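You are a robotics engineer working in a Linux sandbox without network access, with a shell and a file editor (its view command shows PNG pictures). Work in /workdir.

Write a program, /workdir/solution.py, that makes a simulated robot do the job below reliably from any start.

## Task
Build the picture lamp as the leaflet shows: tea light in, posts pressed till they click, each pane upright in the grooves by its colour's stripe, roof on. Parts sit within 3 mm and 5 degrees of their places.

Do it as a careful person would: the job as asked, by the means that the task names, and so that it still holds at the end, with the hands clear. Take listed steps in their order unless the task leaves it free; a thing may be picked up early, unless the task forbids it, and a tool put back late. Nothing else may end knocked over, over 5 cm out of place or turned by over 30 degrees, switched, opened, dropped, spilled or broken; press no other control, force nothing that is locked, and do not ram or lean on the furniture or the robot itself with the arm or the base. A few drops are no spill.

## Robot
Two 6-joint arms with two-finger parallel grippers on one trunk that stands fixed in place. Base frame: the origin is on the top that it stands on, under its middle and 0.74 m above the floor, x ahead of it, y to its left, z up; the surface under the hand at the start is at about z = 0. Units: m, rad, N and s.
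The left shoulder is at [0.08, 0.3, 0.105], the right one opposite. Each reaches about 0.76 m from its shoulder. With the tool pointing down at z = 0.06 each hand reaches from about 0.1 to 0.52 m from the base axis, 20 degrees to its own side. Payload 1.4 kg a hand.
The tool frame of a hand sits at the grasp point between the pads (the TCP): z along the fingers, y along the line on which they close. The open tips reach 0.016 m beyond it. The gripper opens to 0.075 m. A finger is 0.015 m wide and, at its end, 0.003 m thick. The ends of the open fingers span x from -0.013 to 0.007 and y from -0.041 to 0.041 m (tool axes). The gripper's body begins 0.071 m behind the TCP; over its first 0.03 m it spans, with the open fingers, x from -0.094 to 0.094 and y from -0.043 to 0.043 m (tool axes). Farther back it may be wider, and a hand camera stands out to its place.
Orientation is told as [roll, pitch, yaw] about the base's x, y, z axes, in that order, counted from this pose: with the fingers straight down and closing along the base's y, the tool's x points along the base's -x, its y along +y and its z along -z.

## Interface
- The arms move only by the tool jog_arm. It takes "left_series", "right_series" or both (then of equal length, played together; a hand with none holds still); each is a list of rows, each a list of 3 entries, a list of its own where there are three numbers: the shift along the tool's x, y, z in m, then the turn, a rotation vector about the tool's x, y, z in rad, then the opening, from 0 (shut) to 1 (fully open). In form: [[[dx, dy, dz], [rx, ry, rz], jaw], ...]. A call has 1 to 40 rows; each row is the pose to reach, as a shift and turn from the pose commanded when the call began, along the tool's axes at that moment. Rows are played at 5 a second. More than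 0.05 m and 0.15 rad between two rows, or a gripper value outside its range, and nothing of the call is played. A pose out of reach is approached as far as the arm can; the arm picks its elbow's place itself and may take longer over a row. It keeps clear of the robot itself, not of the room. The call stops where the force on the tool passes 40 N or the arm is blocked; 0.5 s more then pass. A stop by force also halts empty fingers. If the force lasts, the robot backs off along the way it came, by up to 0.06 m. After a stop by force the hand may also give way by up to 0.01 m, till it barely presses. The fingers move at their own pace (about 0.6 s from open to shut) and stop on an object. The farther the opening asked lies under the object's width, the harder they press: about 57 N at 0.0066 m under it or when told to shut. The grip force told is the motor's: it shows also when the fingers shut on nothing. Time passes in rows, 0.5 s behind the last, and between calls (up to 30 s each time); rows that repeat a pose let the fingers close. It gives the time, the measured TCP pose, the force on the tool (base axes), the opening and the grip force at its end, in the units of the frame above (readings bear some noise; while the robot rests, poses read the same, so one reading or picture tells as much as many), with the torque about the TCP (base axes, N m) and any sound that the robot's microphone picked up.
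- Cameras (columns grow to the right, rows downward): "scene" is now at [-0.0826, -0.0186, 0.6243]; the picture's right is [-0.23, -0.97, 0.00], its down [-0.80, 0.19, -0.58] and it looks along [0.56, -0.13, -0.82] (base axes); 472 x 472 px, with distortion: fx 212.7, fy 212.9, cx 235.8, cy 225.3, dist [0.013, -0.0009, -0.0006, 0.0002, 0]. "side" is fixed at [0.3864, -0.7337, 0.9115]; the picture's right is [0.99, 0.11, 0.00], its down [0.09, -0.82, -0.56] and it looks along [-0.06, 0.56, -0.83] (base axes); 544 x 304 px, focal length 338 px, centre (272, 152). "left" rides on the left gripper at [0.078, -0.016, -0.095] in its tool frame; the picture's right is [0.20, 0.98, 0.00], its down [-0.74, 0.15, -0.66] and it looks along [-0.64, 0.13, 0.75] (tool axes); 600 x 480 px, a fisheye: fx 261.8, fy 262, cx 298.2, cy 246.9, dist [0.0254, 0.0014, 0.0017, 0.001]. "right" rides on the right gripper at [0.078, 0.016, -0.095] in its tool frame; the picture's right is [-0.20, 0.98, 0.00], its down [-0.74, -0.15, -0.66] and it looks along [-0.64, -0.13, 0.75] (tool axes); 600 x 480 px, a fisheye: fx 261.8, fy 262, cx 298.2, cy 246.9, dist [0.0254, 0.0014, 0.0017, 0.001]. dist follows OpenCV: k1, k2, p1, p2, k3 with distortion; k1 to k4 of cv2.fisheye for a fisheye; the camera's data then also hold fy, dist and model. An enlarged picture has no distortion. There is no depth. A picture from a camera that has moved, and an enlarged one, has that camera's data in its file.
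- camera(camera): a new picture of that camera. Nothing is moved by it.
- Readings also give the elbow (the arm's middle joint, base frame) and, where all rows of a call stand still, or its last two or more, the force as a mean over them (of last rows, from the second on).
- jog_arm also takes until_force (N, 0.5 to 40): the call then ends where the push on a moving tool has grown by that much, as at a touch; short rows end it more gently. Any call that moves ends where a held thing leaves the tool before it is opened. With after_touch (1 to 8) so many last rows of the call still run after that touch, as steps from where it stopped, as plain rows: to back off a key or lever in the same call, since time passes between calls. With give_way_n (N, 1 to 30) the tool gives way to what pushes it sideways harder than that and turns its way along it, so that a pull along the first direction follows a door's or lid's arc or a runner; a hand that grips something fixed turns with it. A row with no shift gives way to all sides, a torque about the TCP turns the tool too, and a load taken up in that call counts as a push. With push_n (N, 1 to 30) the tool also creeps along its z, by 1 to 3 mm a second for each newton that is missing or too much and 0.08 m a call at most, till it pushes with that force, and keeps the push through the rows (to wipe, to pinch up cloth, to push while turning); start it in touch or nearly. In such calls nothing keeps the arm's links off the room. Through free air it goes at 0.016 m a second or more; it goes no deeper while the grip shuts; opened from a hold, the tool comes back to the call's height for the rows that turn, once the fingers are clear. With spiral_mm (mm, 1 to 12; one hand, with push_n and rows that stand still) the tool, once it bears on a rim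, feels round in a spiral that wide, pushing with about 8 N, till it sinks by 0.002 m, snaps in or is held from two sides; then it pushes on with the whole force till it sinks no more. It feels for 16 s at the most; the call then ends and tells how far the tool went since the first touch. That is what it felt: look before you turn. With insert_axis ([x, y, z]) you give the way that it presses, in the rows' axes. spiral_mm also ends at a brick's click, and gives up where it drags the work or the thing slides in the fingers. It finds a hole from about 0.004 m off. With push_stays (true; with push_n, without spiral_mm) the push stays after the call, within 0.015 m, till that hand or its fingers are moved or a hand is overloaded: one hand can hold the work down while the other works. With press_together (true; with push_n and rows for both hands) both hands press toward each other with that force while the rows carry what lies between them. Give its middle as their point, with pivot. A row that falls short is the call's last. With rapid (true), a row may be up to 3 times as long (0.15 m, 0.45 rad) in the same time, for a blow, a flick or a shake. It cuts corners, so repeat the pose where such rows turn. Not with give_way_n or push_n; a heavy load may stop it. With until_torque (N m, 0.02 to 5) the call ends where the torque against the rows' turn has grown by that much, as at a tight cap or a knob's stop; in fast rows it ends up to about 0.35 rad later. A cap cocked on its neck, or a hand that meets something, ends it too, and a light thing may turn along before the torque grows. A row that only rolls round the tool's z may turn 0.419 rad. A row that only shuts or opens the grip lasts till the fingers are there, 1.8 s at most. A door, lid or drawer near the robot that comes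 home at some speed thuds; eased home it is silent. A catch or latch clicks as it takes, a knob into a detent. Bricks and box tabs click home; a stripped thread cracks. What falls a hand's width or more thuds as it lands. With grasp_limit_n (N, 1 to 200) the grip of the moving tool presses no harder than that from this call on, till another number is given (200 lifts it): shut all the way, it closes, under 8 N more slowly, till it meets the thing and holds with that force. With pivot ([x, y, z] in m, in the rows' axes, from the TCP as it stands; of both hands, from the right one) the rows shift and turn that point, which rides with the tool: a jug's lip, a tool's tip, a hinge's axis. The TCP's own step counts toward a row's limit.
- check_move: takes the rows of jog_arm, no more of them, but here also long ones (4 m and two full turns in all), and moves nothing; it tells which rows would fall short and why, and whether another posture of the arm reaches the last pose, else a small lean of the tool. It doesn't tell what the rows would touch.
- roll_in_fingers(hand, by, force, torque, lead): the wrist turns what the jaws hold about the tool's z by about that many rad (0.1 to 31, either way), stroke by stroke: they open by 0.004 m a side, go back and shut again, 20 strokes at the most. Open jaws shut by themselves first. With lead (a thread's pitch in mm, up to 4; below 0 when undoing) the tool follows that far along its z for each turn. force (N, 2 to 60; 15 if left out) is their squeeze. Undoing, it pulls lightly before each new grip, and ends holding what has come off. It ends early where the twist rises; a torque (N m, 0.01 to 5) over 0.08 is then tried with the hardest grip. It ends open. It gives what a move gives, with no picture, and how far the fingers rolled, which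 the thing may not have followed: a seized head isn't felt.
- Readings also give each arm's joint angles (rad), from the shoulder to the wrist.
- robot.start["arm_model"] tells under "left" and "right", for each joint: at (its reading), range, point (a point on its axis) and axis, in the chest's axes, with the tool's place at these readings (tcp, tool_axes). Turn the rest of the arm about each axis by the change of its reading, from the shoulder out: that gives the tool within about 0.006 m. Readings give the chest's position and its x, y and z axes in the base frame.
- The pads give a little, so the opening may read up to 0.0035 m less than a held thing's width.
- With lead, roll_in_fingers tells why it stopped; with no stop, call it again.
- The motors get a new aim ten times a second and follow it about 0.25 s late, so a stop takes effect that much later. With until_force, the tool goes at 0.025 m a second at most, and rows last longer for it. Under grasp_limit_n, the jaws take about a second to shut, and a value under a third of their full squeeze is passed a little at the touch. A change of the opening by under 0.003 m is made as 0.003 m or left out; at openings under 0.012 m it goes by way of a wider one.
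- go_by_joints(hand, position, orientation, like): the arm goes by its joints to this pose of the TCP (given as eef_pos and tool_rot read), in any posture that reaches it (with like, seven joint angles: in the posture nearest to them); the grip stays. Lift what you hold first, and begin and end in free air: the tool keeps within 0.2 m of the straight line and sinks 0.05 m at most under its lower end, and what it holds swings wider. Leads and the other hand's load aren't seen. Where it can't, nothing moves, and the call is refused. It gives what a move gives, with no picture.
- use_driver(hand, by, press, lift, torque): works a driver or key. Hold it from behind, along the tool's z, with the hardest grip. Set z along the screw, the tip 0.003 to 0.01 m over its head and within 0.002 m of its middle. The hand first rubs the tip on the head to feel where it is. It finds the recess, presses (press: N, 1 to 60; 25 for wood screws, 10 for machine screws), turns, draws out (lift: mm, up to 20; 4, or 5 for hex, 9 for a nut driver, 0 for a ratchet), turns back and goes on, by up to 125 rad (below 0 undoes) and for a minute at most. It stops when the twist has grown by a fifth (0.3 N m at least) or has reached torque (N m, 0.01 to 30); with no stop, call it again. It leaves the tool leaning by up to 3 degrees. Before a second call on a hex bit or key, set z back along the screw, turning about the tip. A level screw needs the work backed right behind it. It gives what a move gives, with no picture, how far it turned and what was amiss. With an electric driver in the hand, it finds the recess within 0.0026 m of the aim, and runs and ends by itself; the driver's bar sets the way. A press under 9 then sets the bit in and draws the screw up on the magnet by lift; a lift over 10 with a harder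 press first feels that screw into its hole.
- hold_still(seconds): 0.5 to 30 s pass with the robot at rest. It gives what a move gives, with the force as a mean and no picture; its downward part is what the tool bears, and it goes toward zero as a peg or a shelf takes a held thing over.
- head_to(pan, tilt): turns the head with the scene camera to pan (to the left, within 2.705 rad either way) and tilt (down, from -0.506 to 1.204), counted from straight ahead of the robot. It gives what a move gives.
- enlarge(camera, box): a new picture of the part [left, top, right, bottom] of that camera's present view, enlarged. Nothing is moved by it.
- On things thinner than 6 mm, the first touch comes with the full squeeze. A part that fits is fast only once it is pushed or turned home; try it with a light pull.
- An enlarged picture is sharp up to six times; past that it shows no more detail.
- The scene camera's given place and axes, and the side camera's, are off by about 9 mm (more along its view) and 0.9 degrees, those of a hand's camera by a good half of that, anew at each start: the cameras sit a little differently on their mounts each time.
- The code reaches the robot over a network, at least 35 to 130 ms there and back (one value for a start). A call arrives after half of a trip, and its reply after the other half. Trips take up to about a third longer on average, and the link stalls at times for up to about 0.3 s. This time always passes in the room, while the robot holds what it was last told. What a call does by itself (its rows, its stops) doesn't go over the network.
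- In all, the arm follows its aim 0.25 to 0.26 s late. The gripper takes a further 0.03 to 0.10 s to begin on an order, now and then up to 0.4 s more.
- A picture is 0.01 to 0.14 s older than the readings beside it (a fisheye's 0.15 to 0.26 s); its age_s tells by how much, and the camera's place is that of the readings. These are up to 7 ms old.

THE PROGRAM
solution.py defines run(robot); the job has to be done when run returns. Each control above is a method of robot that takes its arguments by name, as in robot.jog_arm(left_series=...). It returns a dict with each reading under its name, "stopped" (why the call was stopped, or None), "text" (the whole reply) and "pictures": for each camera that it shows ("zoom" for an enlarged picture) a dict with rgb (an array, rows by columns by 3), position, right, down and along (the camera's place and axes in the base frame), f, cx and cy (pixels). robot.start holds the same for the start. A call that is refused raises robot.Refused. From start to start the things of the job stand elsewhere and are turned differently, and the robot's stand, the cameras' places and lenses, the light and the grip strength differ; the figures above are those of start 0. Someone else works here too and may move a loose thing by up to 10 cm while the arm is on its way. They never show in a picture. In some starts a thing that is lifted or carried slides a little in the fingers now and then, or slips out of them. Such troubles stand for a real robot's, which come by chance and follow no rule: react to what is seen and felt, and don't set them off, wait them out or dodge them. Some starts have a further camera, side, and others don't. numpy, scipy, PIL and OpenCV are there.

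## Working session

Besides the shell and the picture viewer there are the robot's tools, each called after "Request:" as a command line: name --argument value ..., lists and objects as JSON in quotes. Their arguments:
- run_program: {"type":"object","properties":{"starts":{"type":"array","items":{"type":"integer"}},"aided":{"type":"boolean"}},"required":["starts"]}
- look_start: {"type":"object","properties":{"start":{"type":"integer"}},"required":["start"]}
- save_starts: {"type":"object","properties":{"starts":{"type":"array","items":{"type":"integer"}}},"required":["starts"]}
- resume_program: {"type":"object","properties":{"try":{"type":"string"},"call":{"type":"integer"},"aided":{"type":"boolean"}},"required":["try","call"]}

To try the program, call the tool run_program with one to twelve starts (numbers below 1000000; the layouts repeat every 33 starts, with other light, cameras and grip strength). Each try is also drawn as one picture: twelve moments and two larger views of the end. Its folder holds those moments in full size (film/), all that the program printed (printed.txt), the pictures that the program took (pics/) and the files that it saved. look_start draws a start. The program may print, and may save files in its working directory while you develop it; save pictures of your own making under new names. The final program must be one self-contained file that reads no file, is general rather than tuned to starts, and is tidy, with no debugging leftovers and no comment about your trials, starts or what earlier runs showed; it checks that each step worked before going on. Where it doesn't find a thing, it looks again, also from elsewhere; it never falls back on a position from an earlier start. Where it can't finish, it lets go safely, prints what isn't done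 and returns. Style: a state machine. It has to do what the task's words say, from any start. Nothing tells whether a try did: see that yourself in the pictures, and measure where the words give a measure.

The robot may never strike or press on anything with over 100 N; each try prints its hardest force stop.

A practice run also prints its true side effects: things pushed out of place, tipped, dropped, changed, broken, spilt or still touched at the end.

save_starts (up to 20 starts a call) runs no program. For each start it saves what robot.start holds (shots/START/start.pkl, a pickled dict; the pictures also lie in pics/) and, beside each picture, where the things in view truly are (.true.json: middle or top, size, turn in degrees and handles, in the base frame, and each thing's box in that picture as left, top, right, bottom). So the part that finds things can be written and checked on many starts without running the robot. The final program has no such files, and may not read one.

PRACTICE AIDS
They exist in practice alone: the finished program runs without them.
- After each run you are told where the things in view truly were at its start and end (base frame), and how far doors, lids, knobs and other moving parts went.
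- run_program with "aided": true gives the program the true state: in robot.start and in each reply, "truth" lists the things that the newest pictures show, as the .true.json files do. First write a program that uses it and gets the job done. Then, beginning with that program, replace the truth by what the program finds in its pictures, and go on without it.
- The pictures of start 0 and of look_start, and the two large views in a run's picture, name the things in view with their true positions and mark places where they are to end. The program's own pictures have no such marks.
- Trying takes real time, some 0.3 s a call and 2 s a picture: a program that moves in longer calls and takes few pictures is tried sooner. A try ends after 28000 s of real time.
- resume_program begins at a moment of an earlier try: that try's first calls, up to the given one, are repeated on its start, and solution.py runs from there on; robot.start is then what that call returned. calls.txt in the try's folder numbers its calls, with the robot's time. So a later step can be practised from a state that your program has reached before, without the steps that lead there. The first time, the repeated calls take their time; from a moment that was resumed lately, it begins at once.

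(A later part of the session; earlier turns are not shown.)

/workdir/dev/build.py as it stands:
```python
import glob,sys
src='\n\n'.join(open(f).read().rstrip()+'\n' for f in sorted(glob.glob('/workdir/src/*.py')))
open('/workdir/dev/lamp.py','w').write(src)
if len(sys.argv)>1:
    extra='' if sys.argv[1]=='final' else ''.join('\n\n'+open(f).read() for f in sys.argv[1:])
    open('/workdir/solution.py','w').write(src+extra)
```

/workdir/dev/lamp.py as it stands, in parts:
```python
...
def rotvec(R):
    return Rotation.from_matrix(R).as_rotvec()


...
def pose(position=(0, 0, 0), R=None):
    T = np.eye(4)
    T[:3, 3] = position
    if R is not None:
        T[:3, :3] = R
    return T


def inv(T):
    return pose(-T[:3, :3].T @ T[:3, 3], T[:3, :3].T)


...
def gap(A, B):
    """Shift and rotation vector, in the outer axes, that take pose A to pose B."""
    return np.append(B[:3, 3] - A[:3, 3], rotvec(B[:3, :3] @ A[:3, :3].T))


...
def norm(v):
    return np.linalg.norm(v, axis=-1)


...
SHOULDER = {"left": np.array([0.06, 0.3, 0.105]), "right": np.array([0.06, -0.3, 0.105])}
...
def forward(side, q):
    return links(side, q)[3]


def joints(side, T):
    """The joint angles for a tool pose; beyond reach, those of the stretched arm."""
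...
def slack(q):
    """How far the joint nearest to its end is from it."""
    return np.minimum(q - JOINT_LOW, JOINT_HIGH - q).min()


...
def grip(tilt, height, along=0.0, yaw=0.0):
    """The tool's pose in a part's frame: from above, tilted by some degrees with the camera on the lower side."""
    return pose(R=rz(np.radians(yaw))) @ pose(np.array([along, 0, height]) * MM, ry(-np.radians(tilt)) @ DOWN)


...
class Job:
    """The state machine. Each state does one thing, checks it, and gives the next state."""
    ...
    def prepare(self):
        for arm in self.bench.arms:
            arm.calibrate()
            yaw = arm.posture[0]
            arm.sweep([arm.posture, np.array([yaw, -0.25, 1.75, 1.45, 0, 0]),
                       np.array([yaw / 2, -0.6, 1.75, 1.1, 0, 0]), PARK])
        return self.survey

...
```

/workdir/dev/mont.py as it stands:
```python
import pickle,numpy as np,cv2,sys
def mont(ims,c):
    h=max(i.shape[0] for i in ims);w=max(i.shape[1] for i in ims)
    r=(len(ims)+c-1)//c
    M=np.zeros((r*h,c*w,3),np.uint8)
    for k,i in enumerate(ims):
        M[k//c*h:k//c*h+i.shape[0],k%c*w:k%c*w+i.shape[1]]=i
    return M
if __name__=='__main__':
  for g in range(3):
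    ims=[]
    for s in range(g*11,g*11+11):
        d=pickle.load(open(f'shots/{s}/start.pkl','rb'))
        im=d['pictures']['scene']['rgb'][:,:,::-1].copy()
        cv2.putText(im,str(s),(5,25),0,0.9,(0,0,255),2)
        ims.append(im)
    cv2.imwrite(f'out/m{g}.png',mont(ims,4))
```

Request:
run_program --starts '[26,2,16]' --aided true

```text
start 26: the program crashed; ended at 291 s after 307 calls; force stops 0; side effects: none; picture: runs/017_start26/film.png
truly, at the start (base frame, m): picture lamp base middle [0.197, 0.075, 0.013], turned 97.0 degrees; electric tea light middle [0.136, -0.048, 0.018], turned -45.0 degrees; red picture pane middle [0.382, -0.155, 0.054], turned -63.0 degrees; blue picture pane middle [0.309, -0.192, 0.054], turned -63.0 degrees; green picture pane middle [0.422, -0.135, 0.054], turned -63.0 degrees; yellow picture pane middle [0.347, -0.173, 0.054], turned -63.0 degrees; picture lamp roof middle [0.489, 0.113, 0.028], turned -19.0 degrees; corner post middle [0.346, 0.3, 0.06], turned -96.0 degrees; corner post middle [0.341, 0.255, 0.06], turned -96.0 degrees; corner post middle [0.336, 0.211, 0.06], turned -96.0 degrees; corner post middle [0.331, 0.166, 0.06], turned -96.0 degrees; post holder middle [0.339, 0.233, 0.015], turned -96.0 degrees; pane holder middle [0.364, -0.164, 0.012], turned -63.0 degrees; picture lamp leaflet middle [0.703, 0.087, 0.133], turned -89.0 degrees; snake plant middle [0.705, -0.578, 0.25], turned -71.0 degrees
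truly, at the end (base frame, m): picture lamp base middle [0.197, 0.075, 0.013], turned 97.0 degrees; electric tea light middle [0.197, 0.075, 0.037], turned -102.0 degrees; red picture pane middle [0.382, -0.155, 0.054], turned -63.0 degrees; blue picture pane middle [0.309, -0.192, 0.054], turned -63.0 degrees; green picture pane middle [0.422, -0.135, 0.054], turned -63.0 degrees; yellow picture pane middle [0.347, -0.173, 0.054], turned -63.0 degrees; picture lamp roof middle [0.489, 0.113, 0.028], turned -19.0 degrees; corner post middle [0.25, 0.033, 0.064], turned -172.0 degrees; corner post middle [0.155, 0.022, 0.064], turned -173.0 degrees; corner post middle [0.143, 0.117, 0.064], turned -83.0 degrees; corner post middle [0.238, 0.128, 0.064], turned -82.0 degrees; pane holder middle [0.364, -0.164, 0.012], turned -63.0 degrees; post holder middle [0.339, 0.233, 0.015], turned -96.0 degrees; picture lamp leaflet middle [0.703, 0.087, 0.133], turned -89.0 degrees
Traceback (most recent call last):
  File "solution.py", line 1623, in run
    _run(_S['robot'])
    ~~~~^^^^^^^^^^^^^
  File "solution.py", line 1511, in run
    state = state()
  File "solution.py", line 1606, in g
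    return f(s,*a,**k)
  File "solution.py", line 1365, in reach
    pictures = self.close_in(arm, source, part @ plan.turn @ plan.grip, apply(part, plan.step.shape.box * 1.1))
  File "solution.py", line 1350, in close_in
    return self.bench.observe(arm, group, apply(group.T, spot))
           ~~~~~~~~~~~~~~~~~~^^^^^^^^^^^^^^^^^^^^^^^^^^^^^^^^^^
  File "solution.py", line 1199, in observe
    raise Lost(group)
<run_path>.Lost: the pane holder is not seen

start 2: the program crashed; ended at 15 s after 7 calls; force stops 0; side effects: none; picture: runs/017_start2/film.png
truly, at the start (base frame, m): picture lamp base middle [0.394, 0.323, 0.013], turned 164.0 degrees; electric tea light middle [0.142, 0.273, 0.018], turned 175.0 degrees; red picture pane middle [0.326, 0.082, 0.054], turned -96.0 degrees; blue picture pane middle [0.245, 0.091, 0.054], turned -96.0 degrees; green picture pane middle [0.371, 0.077, 0.054], turned -96.0 degrees; yellow picture pane middle [0.287, 0.086, 0.054], turned -96.0 degrees; picture lamp roof middle [0.461, 0.645, 0.028], turned -67.0 degrees; corner post middle [0.319, 0.682, 0.06], turned -131.0 degrees; corner post middle [0.289, 0.648, 0.06], turned -131.0 degrees; corner post middle [0.26, 0.614, 0.06], turned -131.0 degrees; corner post middle [0.23, 0.58, 0.06], turned -131.0 degrees; snake plant middle [0.598, -0.282, 0.25], turned -74.0 degrees; picture lamp leaflet middle [0.645, 0.313, 0.133], turned -94.0 degrees; pane holder middle [0.307, 0.084, 0.012], turned -96.0 degrees; post holder middle [0.275, 0.631, 0.015], turned -131.0 degrees
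truly, at the end (base frame, m): picture lamp base middle [0.394, 0.323, 0.013], turned 164.0 degrees; electric tea light middle [0.142, 0.273, 0.018], turned 175.0 degrees; red picture pane middle [0.326, 0.082, 0.054], turned -96.0 degrees; blue picture pane middle [0.245, 0.091, 0.054], turned -96.0 degrees; green picture pane middle [0.371, 0.077, 0.054], turned -96.0 degrees; yellow picture pane middle [0.287, 0.086, 0.054], turned -96.0 degrees; picture lamp roof middle [0.461, 0.645, 0.028], turned -67.0 degrees; corner post middle [0.319, 0.682, 0.06], turned -131.0 degrees; corner post middle [0.289, 0.648, 0.06], turned -131.0 degrees; corner post middle [0.26, 0.614, 0.06], turned -131.0 degrees; corner post middle [0.23, 0.58, 0.06], turned -131.0 degrees; pane holder middle [0.307, 0.084, 0.012], turned -96.0 degrees; post holder middle [0.275, 0.631, 0.015], turned -131.0 degrees
Traceback (most recent call last):
  File "solution.py", line 1623, in run
    _run(_S['robot'])
    ~~~~^^^^^^^^^^^^^
  File "solution.py", line 1511, in run
    state = state()
  File "solution.py", line 1606, in g
    return f(s,*a,**k)
  File "solution.py", line 1365, in reach
    pictures = self.close_in(arm, source, part @ plan.turn @ plan.grip, apply(part, plan.step.shape.box * 1.1))
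  File "solution.py", line 1349, in close_in
    arm.go(eased(arm.side, backed(group.T @ goal, 0.04)))
    ~~~~~~^^^^^^^^^^^^^^^^^^^^^^^^^^^^^^^^^^^^^^^^^^^^^^^
  File "solution.py", line 869, in go
    self.check(self.follow([self.tool, *poses], **options), poses[-1])
    ~~~~~~~~~~^^^^^^^^^^^^^^^^^^^^^^^^^^^^^^^^^^^^^^^^^^^^^^^^^^^^^^^^
  File "solution.py", line 886, in check
    raise Setback(f"the {self.side} arm fell short: {reply['stopped'] or 'out of reach'}")
<run_path>.Setback: the left arm fell short: out of reach

start 16: the program crashed; ended at 139 s after 177 calls; force stops 0; side effects: gr post1 is still touched; picture: runs/017_start16/film.png
truly, at the start (base frame, m): picture lamp base middle [0.252, -0.229, 0.013], turned -160.0 degrees; electric tea light middle [0.324, -0.403, 0.018], turned -40.0 degrees; red picture pane middle [0.344, -0.552, 0.054], turned -102.0 degrees; blue picture pane middle [0.264, -0.536, 0.054], turned -102.0 degrees; green picture pane middle [0.388, -0.562, 0.054], turned -102.0 degrees; yellow picture pane middle [0.305, -0.544, 0.054], turned -102.0 degrees; picture lamp roof middle [0.505, -0.001, 0.028], turned -79.0 degrees; corner post middle [0.276, 0.11, 0.06], turned -108.0 degrees; corner post middle [0.261, 0.068, 0.06], turned -108.0 degrees; corner post middle [0.247, 0.025, 0.06], turned -108.0 degrees; corner post middle [0.233, -0.018, 0.06], turned -108.0 degrees; picture lamp leaflet middle [0.644, -0.309, 0.133], turned -85.0 degrees; pane holder middle [0.325, -0.548, 0.012], turned -102.0 degrees; post holder middle [0.254, 0.046, 0.015], turned -108.0 degrees; mug middle [0.714, 0.378, 0.048], turned 53.0 degrees
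truly, at the end (base frame, m): picture lamp base middle [0.252, -0.229, 0.013], turned -160.0 degrees; electric tea light middle [0.252, -0.23, 0.037], turned -124.0 degrees; red picture pane middle [0.344, -0.552, 0.054], turned -102.0 degrees; blue picture pane middle [0.264, -0.536, 0.054], turned -102.0 degrees; green picture pane middle [0.388, -0.562, 0.054], turned -102.0 degrees; yellow picture pane middle [0.305, -0.544, 0.054], turned -102.0 degrees; picture lamp roof middle [0.505, -0.001, 0.028], turned -79.0 degrees; corner post middle [0.279, -0.165, 0.085], turned -161.0 degrees; corner post middle [0.262, 0.068, 0.06], turned -108.0 degrees; corner post middle [0.247, 0.025, 0.06], turned -108.0 degrees; corner post middle [0.233, -0.018, 0.06], turned -108.0 degrees; post holder middle [0.255, 0.046, 0.015], turned -108.0 degrees; picture lamp leaflet middle [0.644, -0.309, 0.133], turned -85.0 degrees; pane holder middle [0.325, -0.548, 0.012], turned -102.0 degrees
Traceback (most recent call last):
  File "solution.py", line 1623, in run
    _run(_S['robot'])
    ~~~~^^^^^^^^^^^^^
  File "solution.py", line 1511, in run
    state = state()
  File "solution.py", line 1606, in g
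    return f(s,*a,**k)
  File "solution.py", line 1435, in withdraw
    raise Setback(f"the {self.plan.step.name} does not go in")
<run_path>.Setback: the post 3 does not go in
```

```bash
cd /workdir && grep -v "  fit\|  kf\|jog" runs/017_start26/trace.txt | cut -c1-170 | head -120; tail -12 runs/017_start26/trace.txt | cut -c1-200
```

```text
    0 c000 == prepare
   10 c004 == survey
   10 c004 == choose
   10 c004 == reach tea light right tilt 10 z 24 cost 0.08
   18 c009 == grasp
   25 c012 == carry
   29 c015 watch [ 3.4  0.2 51.8] rot [0.5 3.7 0.3] F [-5.1 -3.3 -1.8] lag [-0.  -0.3 -1.8] inhand [  1.1   0.0  -0.5 |  0.2 -0.6 -0.0] open 37.3
   29 c015 == line_up
   32 c018 watch [ 0.8 -3.2 17.7] rot [ 0.   4.  -0.4] F [ 1.  -0.9  1.5] lag [ 0.   1.6 -2.5] inhand [  1.1   0.0  -0.5 | -0.0 -0.8  0.1] open 37.3
   34 c021 watch [-1.4 -1.4  9.1] rot [ 0.   4.1 -0.3] F [0.  0.4 1.4] lag [ 0.3  1.1 -0.3] inhand [  1.1   0.0  -0.4 | -0.1 -0.8  0.1] open 37.3
   35 c024 watch [-1.5 -0.3  7.6] rot [-0.1  3.9 -0.2] F [-2.7 -4.5 -1.7] lag [-0.1  0.2  0.8] inhand [  1.1   0.0  -0.5 | -0.0 -0.7  0.1] open 37.3
   35 c024 == enter
   37 c027 watch [-1.2  0.   4.4] rot [-0.2  4.  -0.2] F [-1.7 -1.8  1.3] lag [-0.1 -0.3  0.4] inhand [  1.0  -0.0  -0.4 |  0.0 -0.7  0.1] open 37.3
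   39 c030 watch [0.7 0.6 2.6] rot [-0.3  4.  -0.3] F [-2.6 -3.5 -0.4] lag [0.4 0.2 0.8] inhand [  1.0  -0.0  -0.4 |  0.1 -0.7  0.1] open 37.3
   42 c033 watch [0.7 0.3 1.8] rot [ 0.1 -0.3 -0. ] F [3.  3.  6.8] lag [ 0.9 -1.1 -1.4] inhand [  0.4  -0.2  -0.6 |  0.4 -2.0  0.1] open 37.1
   42 c033 == lower
   42 c033 == set_down
   44 c036 watch [1.1 0.2 1.6] rot [-0.1 -0.6 -0.1] F [1.6 0.9 7.8] lag [-0.2 -0.4 -1.9] inhand [ -0.0  -0.3  -0.6 |  0.4 -2.3  0.1] open 37.3
   44 c036 == release
   47 c038 == inspect
   47 c040 inspect tea light 0.822463768115942 [  0.5  -0.1   2.2 |  0.1 -0.2 -0.3]
   47 c040 == choose
   47 c040 == reach post 4 right tilt 40 z 94 cost 0.25
   56 c045 == grasp
   62 c049 == carry
   65 c052 watch [ 0.7  1.4 47.4] rot [-4.6  3.9 -0.7] F [ 3.8 -2.3  1.1] lag [-1.5  0.3  1.5] inhand [ -1.3  -0.2   0.2 | -0.1 -1.0 -0.0] open 15.0
   65 c052 == line_up
   68 c055 watch [-3.6 -0.1 21.2] rot [-5.5  5.2 -0.3] F [-0.4 -0.8  1.8] lag [ 1.1 -1.5 -0.9] inhand [ -1.3  -0.3   0.1 | -0.1 -1.1 -0.1] open 15.0
   70 c058 watch [-2.5 -1.  12.5] rot [-5.4  5.1 -0.4] F [-0.1  0.4  1.4] lag [ 1.2 -0.4  0.7] inhand [ -1.3  -0.3   0.0 | -0.1 -1.2 -0.1] open 15.0
   71 c061 watch [-0.7 -2.1 12.3] rot [-5.4  5.3 -0.3] F [-3.9  4.  -2. ] lag [-0.6  1.2  0.5] inhand [ -1.2  -0.2  -0.7 | -0.0 -0.8  0.0] open 15.0
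   73 c064 watch [-0.3 -2.4 12.3] rot [-5.6  5.2 -0.1] F [-2.8  2.1 -1.8] lag [-0.8  0.4 -0. ] inhand [ -1.2  -0.3  -0.4 | -0.0 -0.8  0.0] open 15.0
   75 c067 watch [-0.7 -3.1 12.4] rot [-5.6  5.4 -0.1] F [ 1.7 -0.6  0.7] lag [-0.9  1.1 -0.2] inhand [ -1.2  -0.3  -0.6 | -0.0 -0.7  0.0] open 15.0
   75 c067 == enter
   76 c070 watch [-2.4 -1.7  8.9] rot [-5.4  5.3  0.1] F [ 4.9 -2.2  4.1] lag [ 0.5 -0.4 -0.5] inhand [ -1.2  -0.4   0.0 |  0.0 -1.0 -0.1] open 15.0
   78 c073 watch [-2.  -1.5  8.8] rot [-5.6  5.1  0.1] F [-6.9  3.  -1. ] lag [ 1.7  1.  -0.8] inhand [ -1.3  -0.4   0.2 |  0.0 -1.3 -0.1] open 15.0
   81 c076 watch [-0.7 -0.2  2.8] rot [-0.3  1.4  0.1] F [ 5.3 -2.6  0.9] lag [-0.6  0.9 -0. ] inhand [  0.2  -0.3  -1.2 |  0.4 -0.3  0.3] open 15.0
   81 c076 == lower
   84 c079 watch [-0.4 -0.2  1.2] rot [0.  0.1 0.1] F [ 0.1 -0.5  1.5] lag [-0.1  0.5 -0.9] inhand [  0.2  -0.3  -1.3 |  0.7 -0.6  0.4] open 15.0
   84 c079 == press_home
   85 c082 watch [-0.  -0.3  1. ] rot [ 0.1 -0.3  0. ] F [-5.6  2.8  2.6] lag [-3.1  1.1 -6.7] inhand [  0.2  -0.4  -1.3 |  0.8 -0.7  0.5] open 15.0
   87 c085 watch [-0.2 -0.3  0.2] rot [ 0.4 -1.1 -0.2] F [-4.6  0.8 16. ] lag [ -8.8   3.1 -16.1] inhand [ -0.2  -0.7  -1.0 |  1.0 -1.1  0.5] open 15.0
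   89 c088 watch [-0.3 -0.3  0.4] rot [ 0.1 -1.  -0.1] F [-3.  -2.2  2.9] lag [ 1.1  0.8 -2.6] inhand [ -1.6  -0.6   0.0 |  1.1 -2.0  0.6] open 15.0
   89 c088 == release
   92 c090 == inspect
   92 c092 inspect post 4 0.878968253968254 [ -1.1  -0.1   1.4 | -0.0  0.7 -0.7]
   92 c092 == choose
   92 c092 == reach post 1 right tilt 40 z 94 cost 0.25
   99 c097 == grasp
  105 c100 == carry
  109 c103 watch [-2.1  2.7 45.1] rot [-4.6  7.  -0.2] F [ 5.3 -2.   1.8] lag [-0.5 -0.5  2.8] inhand [ -0.2  -0.4  -0.4 | -0.2  0.2 -0.0] open 15.4
  109 c103 == line_up
  112 c106 watch [-3.3 -1.3 18.4] rot [-5.2  6.1 -0.1] F [ 5.3 -2.3  0.4] lag [1.  0.2 1. ] inhand [ -0.1  -0.3  -0.5 | -0.2  0.4  0.1] open 15.4
  114 c109 watch [-2.3 -2.4 13.8] rot [-5.3  6.1 -0.2] F [ 3.2 -1.1  1.6] lag [-0.2  0.8 -0.2] inhand [  0.0  -0.2  -1.0 | -0.3  0.8  0.2] open 15.4
  116 c112 watch [-1.9 -1.4 12.7] rot [-5.3  5.6 -0.1] F [ 3.3 -0.3  0.7] lag [ 0.2 -0.1 -0.3] inhand [  0.2  -0.2  -1.1 | -0.3  1.2  0.2] open 15.2
  116 c112 == enter
  117 c115 watch [-2.  -1.8  9.1] rot [-5.3  5.6 -0.1] F [ 4.1 -1.9  2. ] lag [-0.   0.3 -0.2] inhand [  0.1  -0.2  -1.0 | -0.3  1.2  0.2] open 15.2
  120 c118 watch [0.8 1.1 9.2] rot [-5.2  5.5 -0.1] F [ 1.3 -0.   0.6] lag [-0.2 -0.8 -1.8] inhand [  0.2  -0.2  -1.1 | -0.3  1.4  0.3] open 15.2
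  122 c121 watch [-0.5  0.2  2.5] rot [-1.2 -0.1  0.3] F [ 1.4 -0.7  0.2] lag [0.  0.4 0. ] inhand [  0.6  -0.1  -1.6 | -0.3  1.9  0.3] open 15.2
  122 c121 == lower
  125 c124 watch [-0.5 -0.2  1.1] rot [-0.3 -0.1  0.3] F [0.3 0.9 2.5] lag [ 0.7 -0.2 -0.7] inhand [  0.6  -0.1  -1.7 | -0.4  2.1  0.3] open 15.2
  125 c124 == press_home
  127 c127 watch [-0.7  0.1 -0.3] rot [-0.1  0.2  0.3] F [-1.8  1.3  3.8] lag [-1.9  0.8 -4.9] inhand [  0.8  -0.0  -1.8 | -0.4  2.3  0.3] open 15.2
  128 c130 watch [-0.9  0.2 -0.4] rot [0.2 0.2 0.6] F [-5.9  2.4 11.1] lag [ -7.4   1.4 -13.1] inhand [  1.1   0.1  -2.1 | -0.6  2.5  0.1] open 15.2
  130 c133 watch [ 1.2 -0.2 -0.7] rot [0.1 0.2 0.1] F [-4.1  0.1 18.5] lag [-16.2   3.2 -21.8] inhand [  1.9  -0.3  -3.0 | -0.2  3.1  0.1] open 15.0
  132 c136 watch [ 0.8 -0.2 -1.4] rot [-0.2  0.1  0. ] F [-6.5  1.3 19.2] lag [-20.6   3.5 -24.4] inhand [  2.3  -0.6  -3.4 |  0.2  3.3  0.1] open 15.0
  134 c139 watch [-0.3 -0.1  0.7] rot [-0.   0.8 -0.3] F [-7.7  3.4  3.7] lag [-1.9  2.1 -2.7] inhand [  3.4  -0.4  -4.4 |  0.3  4.0  0.4] open 15.0
  134 c139 == release
  138 c141 == inspect
  138 c143 inspect post 1 0.8913043478260869 [  0.1  -0.1   0.2 | -0.1 -0.1 -0.2]
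  138 c143 == choose
  138 c143 == reach post 3 left tilt 30 z 94 cost 0.00
  150 c149 == grasp
  156 c152 == carry
  160 c155 watch [-1.2 -2.3 47.5] rot [-4.4  5.4  1. ] F [-0.9 -0.  -0.7] lag [ 0.9 -1.  -0.5] inhand [ -2.1  -0.1   0.2 | -0.1 -1.2 -0.4] open 15.2
  160 c155 == line_up
  163 c158 watch [-2.9 -4.9 19.6] rot [-5.1  5.8  0.1] F [1.2 0.2 1.8] lag [ 1.   1.7 -0.2] inhand [ -2.0  -0.1  -0.2 | -0.1 -1.3 -0.4] open 15.2
  165 c161 watch [-1.7 -2.  13.4] rot [-5.4  5.5 -0.3] F [ 1.3 -0.9  1.2] lag [-0.4  0.5 -0.4] inhand [ -2.1  -0.0  -0.1 | -0.1 -1.4 -0.3] open 15.2
  165 c161 == enter
  167 c164 watch [-1.9 -2.1  9.6] rot [-5.4  5.2 -0.3] F [3.1 3.1 7.8] lag [ 0.   0.5 -0.9] inhand [ -2.1  -0.1  -0.3 | -0.1 -1.5 -0.3] open 15.2
  169 c167 watch [-1.9 -2.1  9.5] rot [-5.7  5.4 -0.2] F [-4.1 -2.8  5.5] lag [ 3.3  3.5 -1.6] inhand [ -2.1  -0.0  -0.3 | -0.1 -1.5 -0.3] open 15.0
  172 c170 watch [ 0.9 -1.8 10. ] rot [-0.5 -0.2 -0.2] F [-3.4  0.7 17.8] lag [-1.9  1.2 -6.7] inhand [  0.7   0.0  -1.7 | -0.0  0.0  0.1] open 15.2
  172 c170 == withdraw
  174 c173 watch [-0.5 -1.6 20. ] rot [-0.3  0.4 -0.3] F [ 0.2 -0.4 -2.8] lag [-0.3 -0.7  0.7] inhand [  1.3   0.2  -2.6 | -0.2  0.6  0.1] open 15.0
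  174 c173 == line_up
  177 c176 watch [ 1.  -1.7 19.8] rot [-4.9  4.7 -0.4] F [-3.3 -3.8 -2.2] lag [-0.6  0.1 -0.1] inhand [  1.3   0.2  -2.5 | -0.3  0.4  0.1] open 15.0
  179 c179 watch [-3.6 -2.4 13.9] rot [-5.7  6.3 -0.2] F [-1.3 -0.7  0.9] lag [ 0.5  1.  -0.8] inhand [  2.6  -0.1  -3.2 | -0.0  1.5 -0.0] open 15.0
  181 c182 watch [-2.6 -1.9 11.3] rot [-5.4  5.8 -0.3] F [3.4 2.7 1.2] lag [ 0.2 -0.   0.8] inhand [  2.6  -0.1  -3.5 |  0.1  1.6  0.0] open 15.0
  182 c185 watch [-2.1 -1.6 11.4] rot [-5.5  5.9 -0.1] F [3.2 2.3 1.1] lag [-0.  -0.5  0.9] inhand [  2.7  -0.1  -3.4 |  0.1  1.8  0.0] open 15.0
  182 c185 == enter
  184 c188 watch [-1.4 -1.1  9. ] rot [-5.   5.2 -0.1] F [2.1 2.9 2.5] lag [-0.2 -0.1  0.1] inhand [  2.6  -0.1  -3.4 |  0.1  1.8  0.1] open 15.0
  186 c191 watch [-0.1  0.2  8.1] rot [-5.4  5.4  0. ] F [-3.8 -4.3 -1.5] lag [ 1.7  1.4 -0.3] inhand [  2.7  -0.1  -3.5 |  0.2  1.9  0.1] open 15.0
  189 c194 watch [-0.5  0.1  1.9] rot [-0.2 -0.2  0.3] F [2.9 3.5 1.8] lag [-0.1  0.8  0.4] inhand [  2.7  -0.1  -3.4 |  0.2  2.1  0.1] open 15.0
  189 c194 == lower
  192 c197 watch [ 0.3 -0.2  1.4] rot [ 0.1 -0.4  0.4] F [1.8 2.1 4.5] lag [ 0.6 -0.2 -1.3] inhand [  2.7  -0.1  -3.3 |  0.2  2.0  0.1] open 15.0
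  192 c197 == press_home
  194 c200 watch [ 0.2 -0.2  1.4] rot [ 0.1 -0.3  0.4] F [-2.  -1.5  6.7] lag [-0.1  0.7 -2.6] inhand [  2.7  -0.1  -3.4 |  0.2  2.1  0.1] open 15.0
  196 c203 watch [ 0.2 -0.2  1.2] rot [ 0.2 -0.4  0.4] F [-1.3 -0.3 14.2] lag [-3.5 -1.8 -6.5] inhand [  2.8  -0.1  -3.4 |  0.2  2.1  0.1] open 15.0
  197 c206 watch [ 0.3 -0.3  1.1] rot [ 0.1 -0.3  0.4] F [-3.8  0.3 17.3] lag [-6.1 -2.2 -8.5] inhand [  3.0  -0.0  -3.5 |  0.1  2.3  0.1] open 15.0
  199 c209 watch [-0.2  0.1  0.3] rot [0.1 0.2 0.5] F [-1.8 -0.6 17.7] lag [-10.2  -3.5 -10.9] inhand [  3.8  -0.0  -4.1 |  0.2  2.9  0.1] open 15.0
  201 c212 watch [0.  0.1 0.5] rot [0.1 0.  0.5] F [-3.2 -1.7  3.6] lag [-1.1 -0.1 -1.7] inhand [  4.2  -0.1  -4.4 |  0.3  3.2  0.3] open 15.0
  201 c212 == release
  205 c214 == inspect
  205 c216 inspect post 3 0.8043478260869565 [  1.1  -0.1   1.1 |  0.1 -1.2  1.8]
  205 c216 == choose
  205 c216 == reach post 2 left tilt 30 z 94 cost 0.00
  212 c221 == grasp
  219 c225 == carry
  224 c228 watch [-0.4  2.1 48.5] rot [-4.8  5.3  0.5] F [-0.2  0.2  1. ] lag [ 0.3 -0.8 -1. ] inhand [ -0.6  -0.7   0.1 |  0.3 -0.6 -0.3] open 15.2
  224 c228 == line_up
  227 c231 watch [-1.1  0.7 18.8] rot [-4.6  4.6  0.3] F [3.  2.3 1.4] lag [ 0.4 -0.6 -0.3] inhand [ -1.9  -0.2   0.8 |  0.0 -1.6 -0.1] open 15.2
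  229 c234 watch [-2.9 -1.1 13.5] rot [-5.3  6.1 -0.2] F [-3.8 -0.6 -2.3] lag [-0.3 -0.6 -0.1] inhand [ -0.6  -0.6   0.0 |  0.3 -0.8 -0.1] open 15.2
  231 c237 watch [-2.2 -2.5 11.6] rot [-5.5  5.6 -0.3] F [ 2.9  1.3 -0.1] lag [0.3 0.8 0.7] inhand [ -0.5  -0.6  -0.1 |  0.4 -0.6 -0.1] open 15.2
  233 c240 watch [-1.7 -2.3 12.7] rot [-5.4  5.4 -0.3] F [ 2.4  0.4 -0.4] lag [ 0.   0.  -0.1] inhand [ -0.5  -0.5  -0.0 |  0.4 -0.6 -0.0] open 15.2
  233 c240 == enter
  235 c243 watch [-1.8 -2.8  9.4] rot [-5.5  5.3 -0.1] F [3.8 0.9 3.5] lag [ 0.4  0.8 -0.4] inhand [ -0.4  -0.5  -0.3 |  0.4 -0.4 -0.1] open 15.2
  237 c246 watch [-1.7 -2.7  9.2] rot [-5.8  5.5 -0. ] F [-4.3 -3.9  3.7] lag [ 2.9  2.8 -1.5] inhand [ -0.5  -0.5  -0.2 |  0.4 -0.4 -0.0] open 15.2
  240 c249 watch [ 3.5 -1.8  9.7] rot [-0.4 -0.2  0.3] F [-2.4  0.3 15. ] lag [-3.6  2.4 -6.3] inhand [  1.6   0.8  -1.3 | -0.4  0.9  0.2] open 15.2
  240 c249 == withdraw
  242 c252 watch [ 1.6 -3.3 19.9] rot [-0.4  1.3  0.5] F [ 0.7 -0.4 -2.6] lag [-0.9  0.   0.3] inhand [  4.3   0.4  -3.0 | -0.5  2.5 -0.1] open 15.2
  242 c252 == line_up
  278 c301 == reach yellow pane right tilt 40 z 80 cost 0.23
  288 c304    fit 197 sup 0.71/771 [ -0.4  -0.4  -6.3 | -1.6  1.7 -1.0] sd [0.1 0.1 0.2] [0.82, 0.84, 0.83, 0.15, 0.88]
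  288 c304    fit 198 sup 0.70/771 [ -0.0   0.0  -0.0 | -0.0  0.0  0.0] sd [0.1 0.1 0.2] [0.8, 0.83, 0.84, 0.15, 0.88]
  288 c304    kf right pane holder chi 26.0 off [-1.  -0.5  1.7  3.2  1.7  0.3] slop [  0.5   0.2   4.9 |  1.0 -0.9  0.1] at [ 355.3 -171.6] -64.4
  291 c307    fit 199 sup 0.48/1338 [ -3.5  -1.8   2.9 | -0.7  0.6 -0.8] sd [0.  0.  0.1] [0.72, 0.58, 0.59, 0.05, 0.64]
  291 c307    fit 200 sup 0.56/749 [  0.2   0.3   0.0 | -0.2  0.6 -1.5] sd [0.1 0.1 0.1] [0.6, 0.74, 0.77, 0.27, 0.42]
  291 c307    fit 201 sup 0.51/1350 [  0.0  -0.1   0.1 | -0.1  0.1 -0.0] sd [0.  0.  0.1] [0.55, 0.72, 0.65, 0.25, 0.3]
  291 c307    fit 202 sup 0.56/749 [  0.2  -1.7   0.0 | -0.1  0.6 -0.3] sd [0.1 0.1 0.1] [0.59, 0.75, 0.76, 0.27, 0.42]
  291 c307    fit 203 sup 0.50/1350 [  0.0  -0.1   0.1 | -0.1  0.1 -0.0] sd [0.  0.  0.1] [0.55, 0.72, 0.65, 0.25, 0.3]
  291 c307    fit 204 sup 0.55/749 [ -3.8   2.7   0.0 | -0.2  0.6 -0.3] sd [0.1 0.1 0.1] [0.58, 0.76, 0.76, 0.27, 0.39]
  291 c307    fit 205 sup 0.51/1350 [  0.0  -0.1   0.1 | -0.1  0.1 -0.0] sd [0.  0.  0.1] [0.54, 0.73, 0.65, 0.25, 0.3]
  291 c307 cpu 42.607320767000004
```

```bash
cd /workdir && grep -v "  fit\|  kf\|jog" runs/017_start16/trace.txt | cut -c1-170 | sed -n 18,50p; tail -5 runs/017_start2/trace.txt | cut -c1-300
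```

```text
   40 c034 == release
   43 c036 == inspect
   43 c038 inspect tea light 0.8695652173913043 [ -0.1   0.6   1.8 | -0.0  0.3 -0.2]
   43 c038 == choose
   43 c038 == reach post 3 right tilt 30 z 94 cost 0.00
   53 c043 == grasp
   59 c047 == carry
   63 c050 watch [-3.9  2.1 51.6] rot [-4.8  4.  -0.4] F [2.9 1.3 1.8] lag [ 0.4 -1.1 -0.3] inhand [ -0.5   0.3  -0.4 |  0.2 -0.2  0.7] open 15.2
   63 c050 == line_up
   66 c053 watch [-2.6 -4.  20.1] rot [-5.6  5.2 -0.7] F [-0.2  0.1  1.9] lag [ 2.1  0.8 -0.4] inhand [ -0.5   0.3  -0.4 |  0.3 -0.3  0.9] open 15.2
   68 c056 watch [-1.9 -3.9 13.5] rot [-5.6  5.2 -0.5] F [ 0.4 -0.4  2.1] lag [ 0.7  0.8 -0.4] inhand [ -0.5   0.3  -0.5 |  0.3 -0.3  0.9] open 15.2
   69 c059 watch [-0.7 -0.5 12.1] rot [-5.1  5.2 -0.1] F [-0.9  0.5  2.2] lag [-0.9  0.   0.5] inhand [ -0.5   0.3  -0.5 |  0.3 -0.4  0.8] open 15.2
   70 c062 watch [-0.8 -0.5 12.1] rot [-5.1  5.2 -0.1] F [2.3 1.2 0.7] lag [-0.7 -0.5  0.1] inhand [ -0.5   0.3  -0.5 |  0.3 -0.4  0.8] open 15.2
   72 c065 watch [-1.8 -1.2 12. ] rot [-5.3  5.3  0.3] F [-0.1 -0.1 -0.4] lag [-0.1 -0.5  0.5] inhand [ -0.5   0.3  -0.5 |  0.3 -0.4  0.8] open 15.2
   72 c065 == enter
   73 c068 watch [-2.3 -1.6 10. ] rot [-5.3  5.4  0.3] F [2.3 2.9 5.9] lag [ 0.6  0.3 -0.9] inhand [ -0.5   0.3  -0.6 |  0.3 -0.5  0.7] open 15.2
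   75 c071 watch [-2.5 -1.3  9.9] rot [-5.6  6.3  0.7] F [-3.5 -1.3  6.7] lag [ 2.8  1.3 -1.9] inhand [  0.6  -0.1  -1.3 |  0.4  0.4  0.4] open 15.2
   77 c074 watch [ 9.3 -2.8  9. ] rot [-1.7 -0.3  0.5] F [ 0.1  0.7 10.9] lag [-8.6  0.9 -6.7] inhand [  3.9  -2.0  -3.4 |  1.0  2.5 -0.8] open 15.2
   77 c074 == withdraw
   79 c077 watch [ 8.  -2.7 18. ] rot [-1.7  0.2  0.7] F [-2.4  0.4 -2.3] lag [-1.4  0.7  0.3] inhand [  5.4  -1.8  -3.2 |  0.8  3.1 -1.0] open 15.2
   79 c077 == line_up
   81 c080 watch [-2.3 -1.8 19.7] rot [-5.1  6.   0. ] F [-2.5 -1.4 -2.6] lag [-0.  -0.8 -0. ] inhand [  7.1  -1.6  -3.9 |  0.7  4.1 -0.8] open 15.2
   83 c083 watch [-4.6 -1.1 12.5] rot [-5.3  6.1  0.1] F [3.3 0.1 2. ] lag [ 2.3 -0.6  0.2] inhand [  7.1  -1.6  -3.8 |  0.7  4.3 -0.8] open 15.2
   85 c086 watch [-3.4 -0.7 12.9] rot [-5.1  5.9  0.1] F [2.8 1.5 1.6] lag [ 0.8 -0.3 -0.3] inhand [  7.3  -1.6  -3.9 |  0.7  4.6 -0.7] open 15.2
   86 c089 watch [-1.5 -2.4 11.8] rot [-5.4  5.3 -0.2] F [3.  0.3 1.9] lag [0.2 0.1 0.5] inhand [  7.2  -1.6  -3.7 |  0.6  4.5 -0.8] open 15.2
   86 c089 == enter
   88 c092 watch [-1.5 -1.9  9.3] rot [-5.2  5.7 -0.2] F [1.3 0.2 2.2] lag [-0.5  0.3 -0.6] inhand [  8.0  -1.4  -4.3 |  0.6  5.1 -0.7] open 15.2
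   90 c095 watch [-1.6  1.4  8.5] rot [-5.2  7.  -0.3] F [-1.8 -1.5  1. ] lag [-0.7  0.4  0.1] inhand [ 10.4  -1.1  -6.1 |  0.6  6.7 -0.4] open 15.2
   92 c098 watch [6.7 1.1 8.4] rot [-0.5 -0.1  0.6] F [-1.2  1.1  8.7] lag [-6.1 -0.2 -5.3] inhand [ 12.4  -1.7  -8.7 |  0.7  8.4 -1.0] open 15.2
   92 c098 == withdraw
   93 c101 watch [ 5.4  0.1 18.5] rot [-0.3  1.   0.2] F [-1.2 -0.7 -3.1] lag [-1.3  0.9  0.8] inhand [ 13.6  -1.5 -10.1 |  0.7  9.5 -1.0] open 15.2
   93 c101 == line_up
   96 c104 watch [ 0.4 -2.  21.2] rot [-5.   5.2  0.1] F [-0.8 -1.5 -1.8] lag [-1.2  0.1 -1.7] inhand [ 13.5  -1.5 -10.1 |  0.6  9.7 -1.0] open 15.2
   14 c006    fit 3 sup 0.69/138 [  3.1   5.6  -9.3 |  2.9  3.6 -0.0] sd [0.6 0.4 1.4] 
   14 c006    fit 4 sup 0.69/138 [ -0.2  -0.2   0.6 |  0.5  0.8 -0.0] sd [0.6 0.5 1.5] 
   14 c006    kf left tea light chi 3.8 off [-0.2 -1.4 -1.8 -1.3  1.5 -0.5] slop [ -0.0  -0.2   0.2 | -0.1 -0.1  0.0] at [143.2 278.7] 175.0
   15 c007    jog left 8 {} F [-0.9, -0.6, 2.3] open 0.0598 {'left hand out of reach, approached as far as the arm can': "row 1 (row 1: the arm would meet the robot's body; short by "}
   15 c007 cpu 1.0949953780000001
```

```bash
cd /workdir && cat dev/fits.py; grep -n "c17[0369] \|c167 " runs/017_start26/trace.txt | grep fit | cut -c1-150; grep "c0\(68\|71\|74\|77\|80\|83\) " runs/017_start16/trace.txt | grep fit | cut -c1-150
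```

```text
import sys,glob,cv2; sys.path.insert(0,'/workdir/dev')
from mont import mont
run=sorted(glob.glob(f'/workdir/runs/{sys.argv[1]}*'))[-1]
ims=[]
for a in sys.argv[3:]:
    f=f'{run}/fits/{int(a):03d}.jpg' if a.isdigit() else glob.glob(f'{run}/pics/{int(a[1:]):03d}*.png')[0]
    ims.append(cv2.imread(f))
cv2.imwrite('/workdir/out/a.png',mont(ims,int(sys.argv[2])))
245:  169 c167    fit 108 sup 0.88/468 [ -0.2  -0.1  -0.4 |  0.0 -0.0 -0.1] sd [0.  0.1 0.1] [0.95, 0.82, 0.63, 0.0]
247:  169 c167    fit 109 sup 0.78/351 [ -0.0   0.0   0.0 |  0.0 -0.0 -0.0] sd [0.1 0.6 0.3] 
249:  172 c170    fit 110 sup 0.79/468 [ -0.0  -0.2  -0.1 |  0.2  0.1 -0.2] sd [0.  0.1 0.1] [0.97, 0.69, 0.5, 0.0]
251:  172 c170    fit 111 sup 0.69/344 [ -0.1   0.6  -0.2 |  1.5  0.0 -0.3] sd [0.2 0.7 0.3] 
254:  174 c173    fit 112 sup 0.85/448 [  0.7  -1.1   1.4 | -0.4  0.0  0.1] sd [0.  0.1 0.1] [0.97, 0.73, 0.63, 0.0]
256:  174 c173    fit 113 sup 0.72/351 [ -0.2   0.1   0.5 |  0.6 -0.1  0.1] sd [0.2 0.6 0.2] 
259:  177 c176    fit 114 sup 0.90/412 [  0.2   1.3  -0.2 |  0.2  0.1  0.2] sd [0.  0.1 0.2] [0.94, 0.89, 0.52, 0.0]
261:  177 c176    fit 115 sup 0.69/354 [ -0.1   0.2  -0.0 | -0.2 -0.1  0.0] sd [0.2 0.7 0.3] 
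263:  179 c179    fit 116 sup 0.90/440 [ -0.7  -0.1  -0.4 | -0.2 -0.0 -0.1] sd [0.  0.1 0.1] [0.95, 0.85, 0.71, 0.0]
265:  179 c179    fit 117 sup 0.76/355 [  0.1  -0.2  -0.2 |  1.0  0.4 -0.1] sd [0.1 0.6 0.3] 
   73 c068    fit 40 sup 0.81/464 [ -0.3  -0.2  -0.3 | -0.0  0.1 -0.2] sd [0.1 0.1 0.2] [0.83, 0.77]
   73 c068    fit 41 sup 0.76/348 [ -0.1   0.0   0.1 | -0.0 -0.1  0.1] sd [0.6 0.1 0.3] 
   75 c071    fit 42 sup 0.83/459 [ -0.5   1.0  -0.2 | -0.1  0.1  0.2] sd [0.1 0.1 0.2] [0.83, 0.82]
   75 c071    fit 43 sup 0.73/346 [  0.0   0.0   0.1 | -0.5  0.8  0.2] sd [0.6 0.1 0.3] 
   77 c074    fit 44 sup 0.85/415 [ -1.0  -0.5   0.5 |  0.2  0.5 -0.0] sd [0.1 0.1 0.2] [0.85, 0.83]
   77 c074    fit 45 sup 0.71/323 [ -0.4  -0.2  -0.0 | -1.8  1.5  0.8] sd [1.  0.2 0.3] 
   79 c077    fit 46 sup 0.77/411 [  1.9   0.1   1.6 |  0.2 -0.2 -0.0] sd [0.1 0.1 0.2] [0.73, 0.83]
   79 c077    fit 47 sup 0.68/350 [ -0.2   0.0  -0.9 | -0.2  0.6  0.2] sd [0.9 0.2 0.3] 
   81 c080    fit 48 sup 0.82/439 [ -0.8   0.9  -0.7 |  0.0  0.1  0.2] sd [0.1 0.1 0.2] [0.81, 0.83]
   81 c080    fit 49 sup 0.73/350 [ -0.1  -0.1  -0.4 | -0.2  1.0 -0.3] sd [0.9 0.2 0.3] 
   83 c083    fit 50 sup 0.81/456 [ -0.4  -0.0   0.4 |  0.0 -0.0 -0.0] sd [0.1 0.1 0.2] [0.81, 0.81]
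   83 c083    fit 51 sup 0.74/345 [  0.3   0.1  -0.1 | -0.0  0.1 -0.0] sd [0.8 0.2 0.3] 
```

```bash
cd /workdir && python3 dev/fits.py 017_start16 1 41 49
```

```text
(no output)
```

View /workdir/out/a.png

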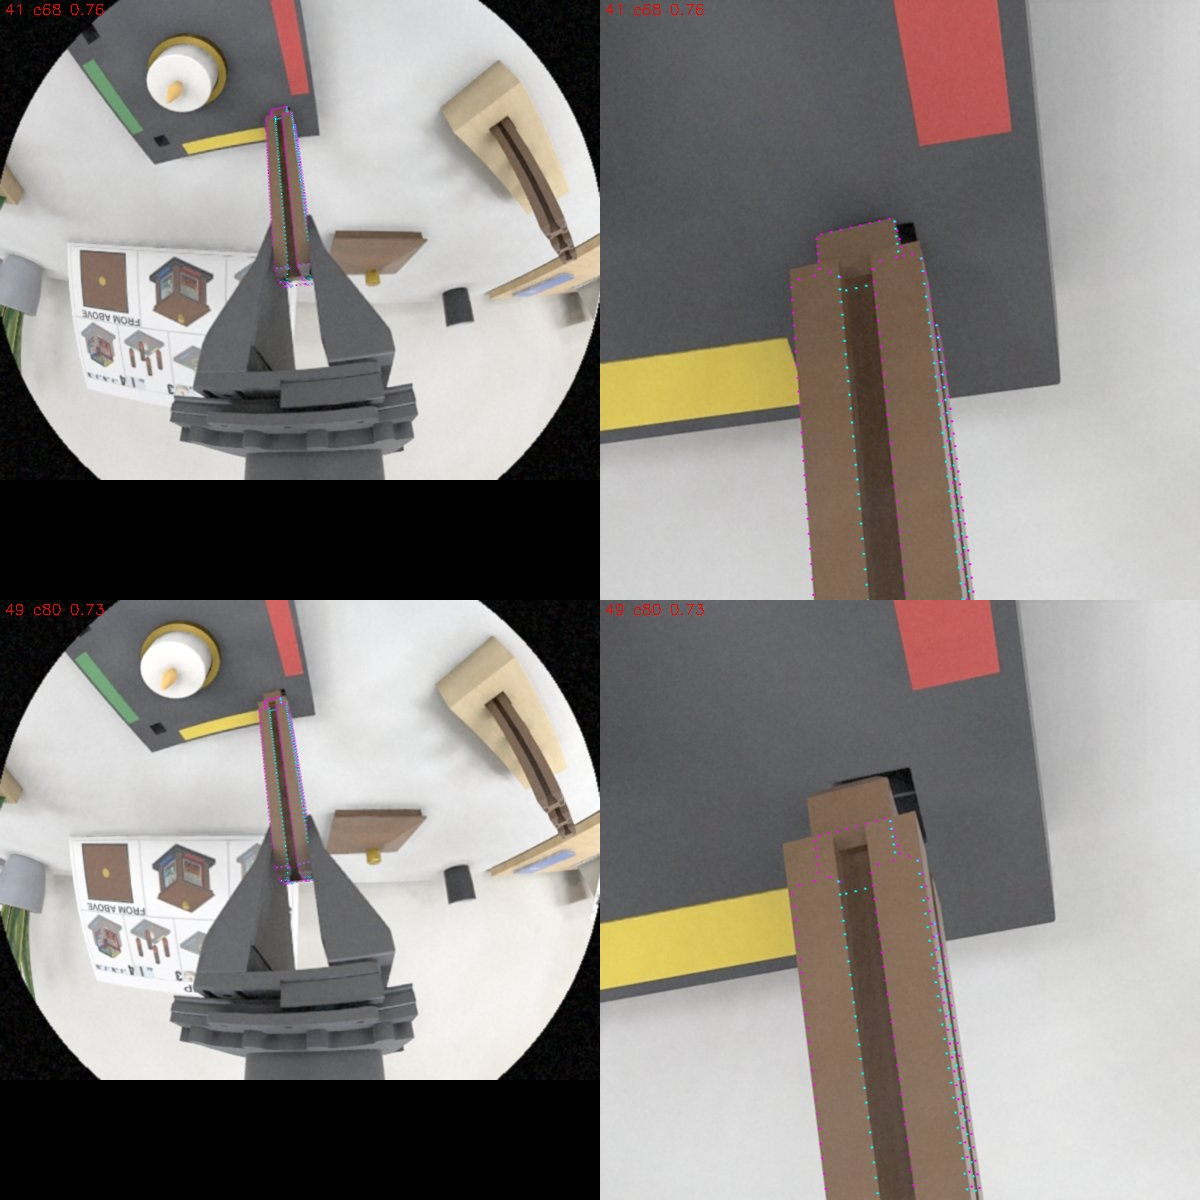

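```bash
cd /workdir && python3 dev/fits.py 017_start26 1 199; grep -n "meet the robot" runs/017_start2/*.txt | cut -c1-400
```

```text
runs/017_start2/trace.txt:7:   14 c005    jog left 17 {} F [1.6, 2.8, 1.3] open 0.0598 {'left hand out of reach, approached as far as the arm can': "row 13 (row 13: the arm would meet the robot's body; short b"}
runs/017_start2/trace.txt:11:   15 c007    jog left 8 {} F [-0.9, -0.6, 2.3] open 0.0598 {'left hand out of reach, approached as far as the arm can': "row 1 (row 1: the arm would meet the robot's body; short by "}
```

View /workdir/out/a.png

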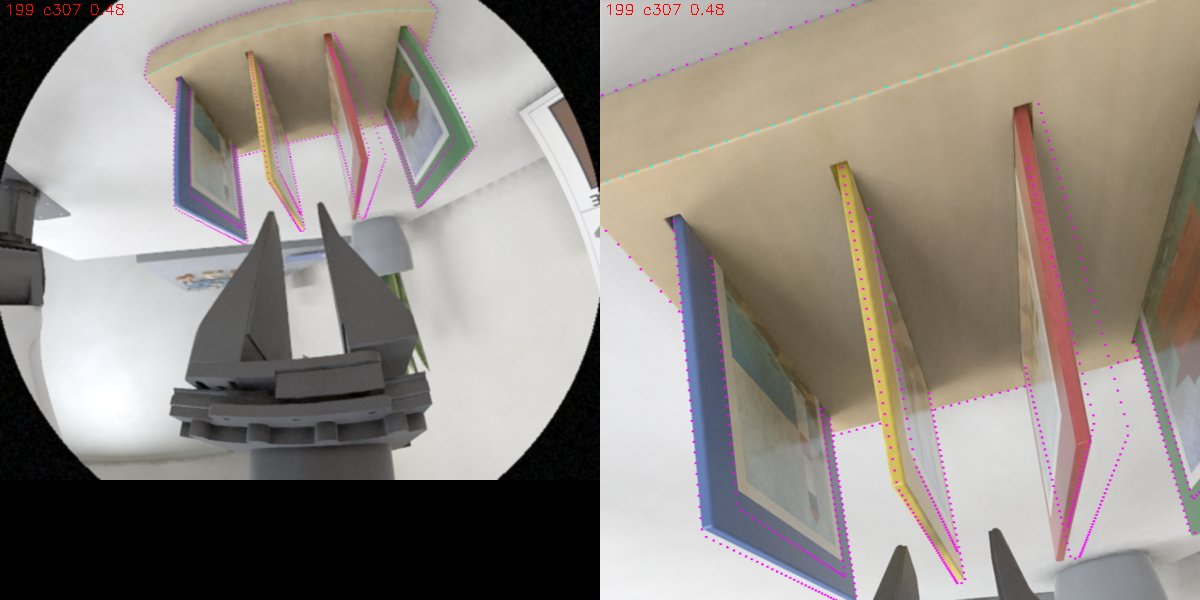

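```bash
cd /workdir
cat > dev/exp3.py <<'E'
def run(robot):
    import pickle
    job=Job(robot); job.prepare(); rng=np.random.default_rng(0); data=[]
    for n in range(500):
        arm=job.bench.arms[n%2]; S=SHOULDER[arm.side]
        while 1:
            if n%5<3: a=rng.uniform(-1.6,1.6); r=rng.uniform(.05,.22); p=S+[r*np.cos(a),r*np.sin(a),0]
            else: p=np.array([rng.uniform(0,.16),rng.uniform(-.16,.16),0])
            p[2]=rng.uniform(.02,.2); d=p-S
            T=pose(p)@grip(rng.uniform(0,55),0,0,np.degrees(np.arctan2(d[1],d[0]))+rng.uniform(-110,110))
            q=joints(arm.side,T)
            if slack(q)>.03 and norm(gap(forward(arm.side,q),T))<1e-4: break
        D=inv(arm.reading)@T
        r=robot.check_move(**{arm.side+'_series':[[D[:3,3].tolist(),rotvec(D[:3,:3]).tolist(),0.8]]})
        data.append((arm.side,T,r['text']))
    pickle.dump(data,open('d.pkl','wb'))
E
python3 dev/build.py dev/exp3.py
```

```text
(no output)
```

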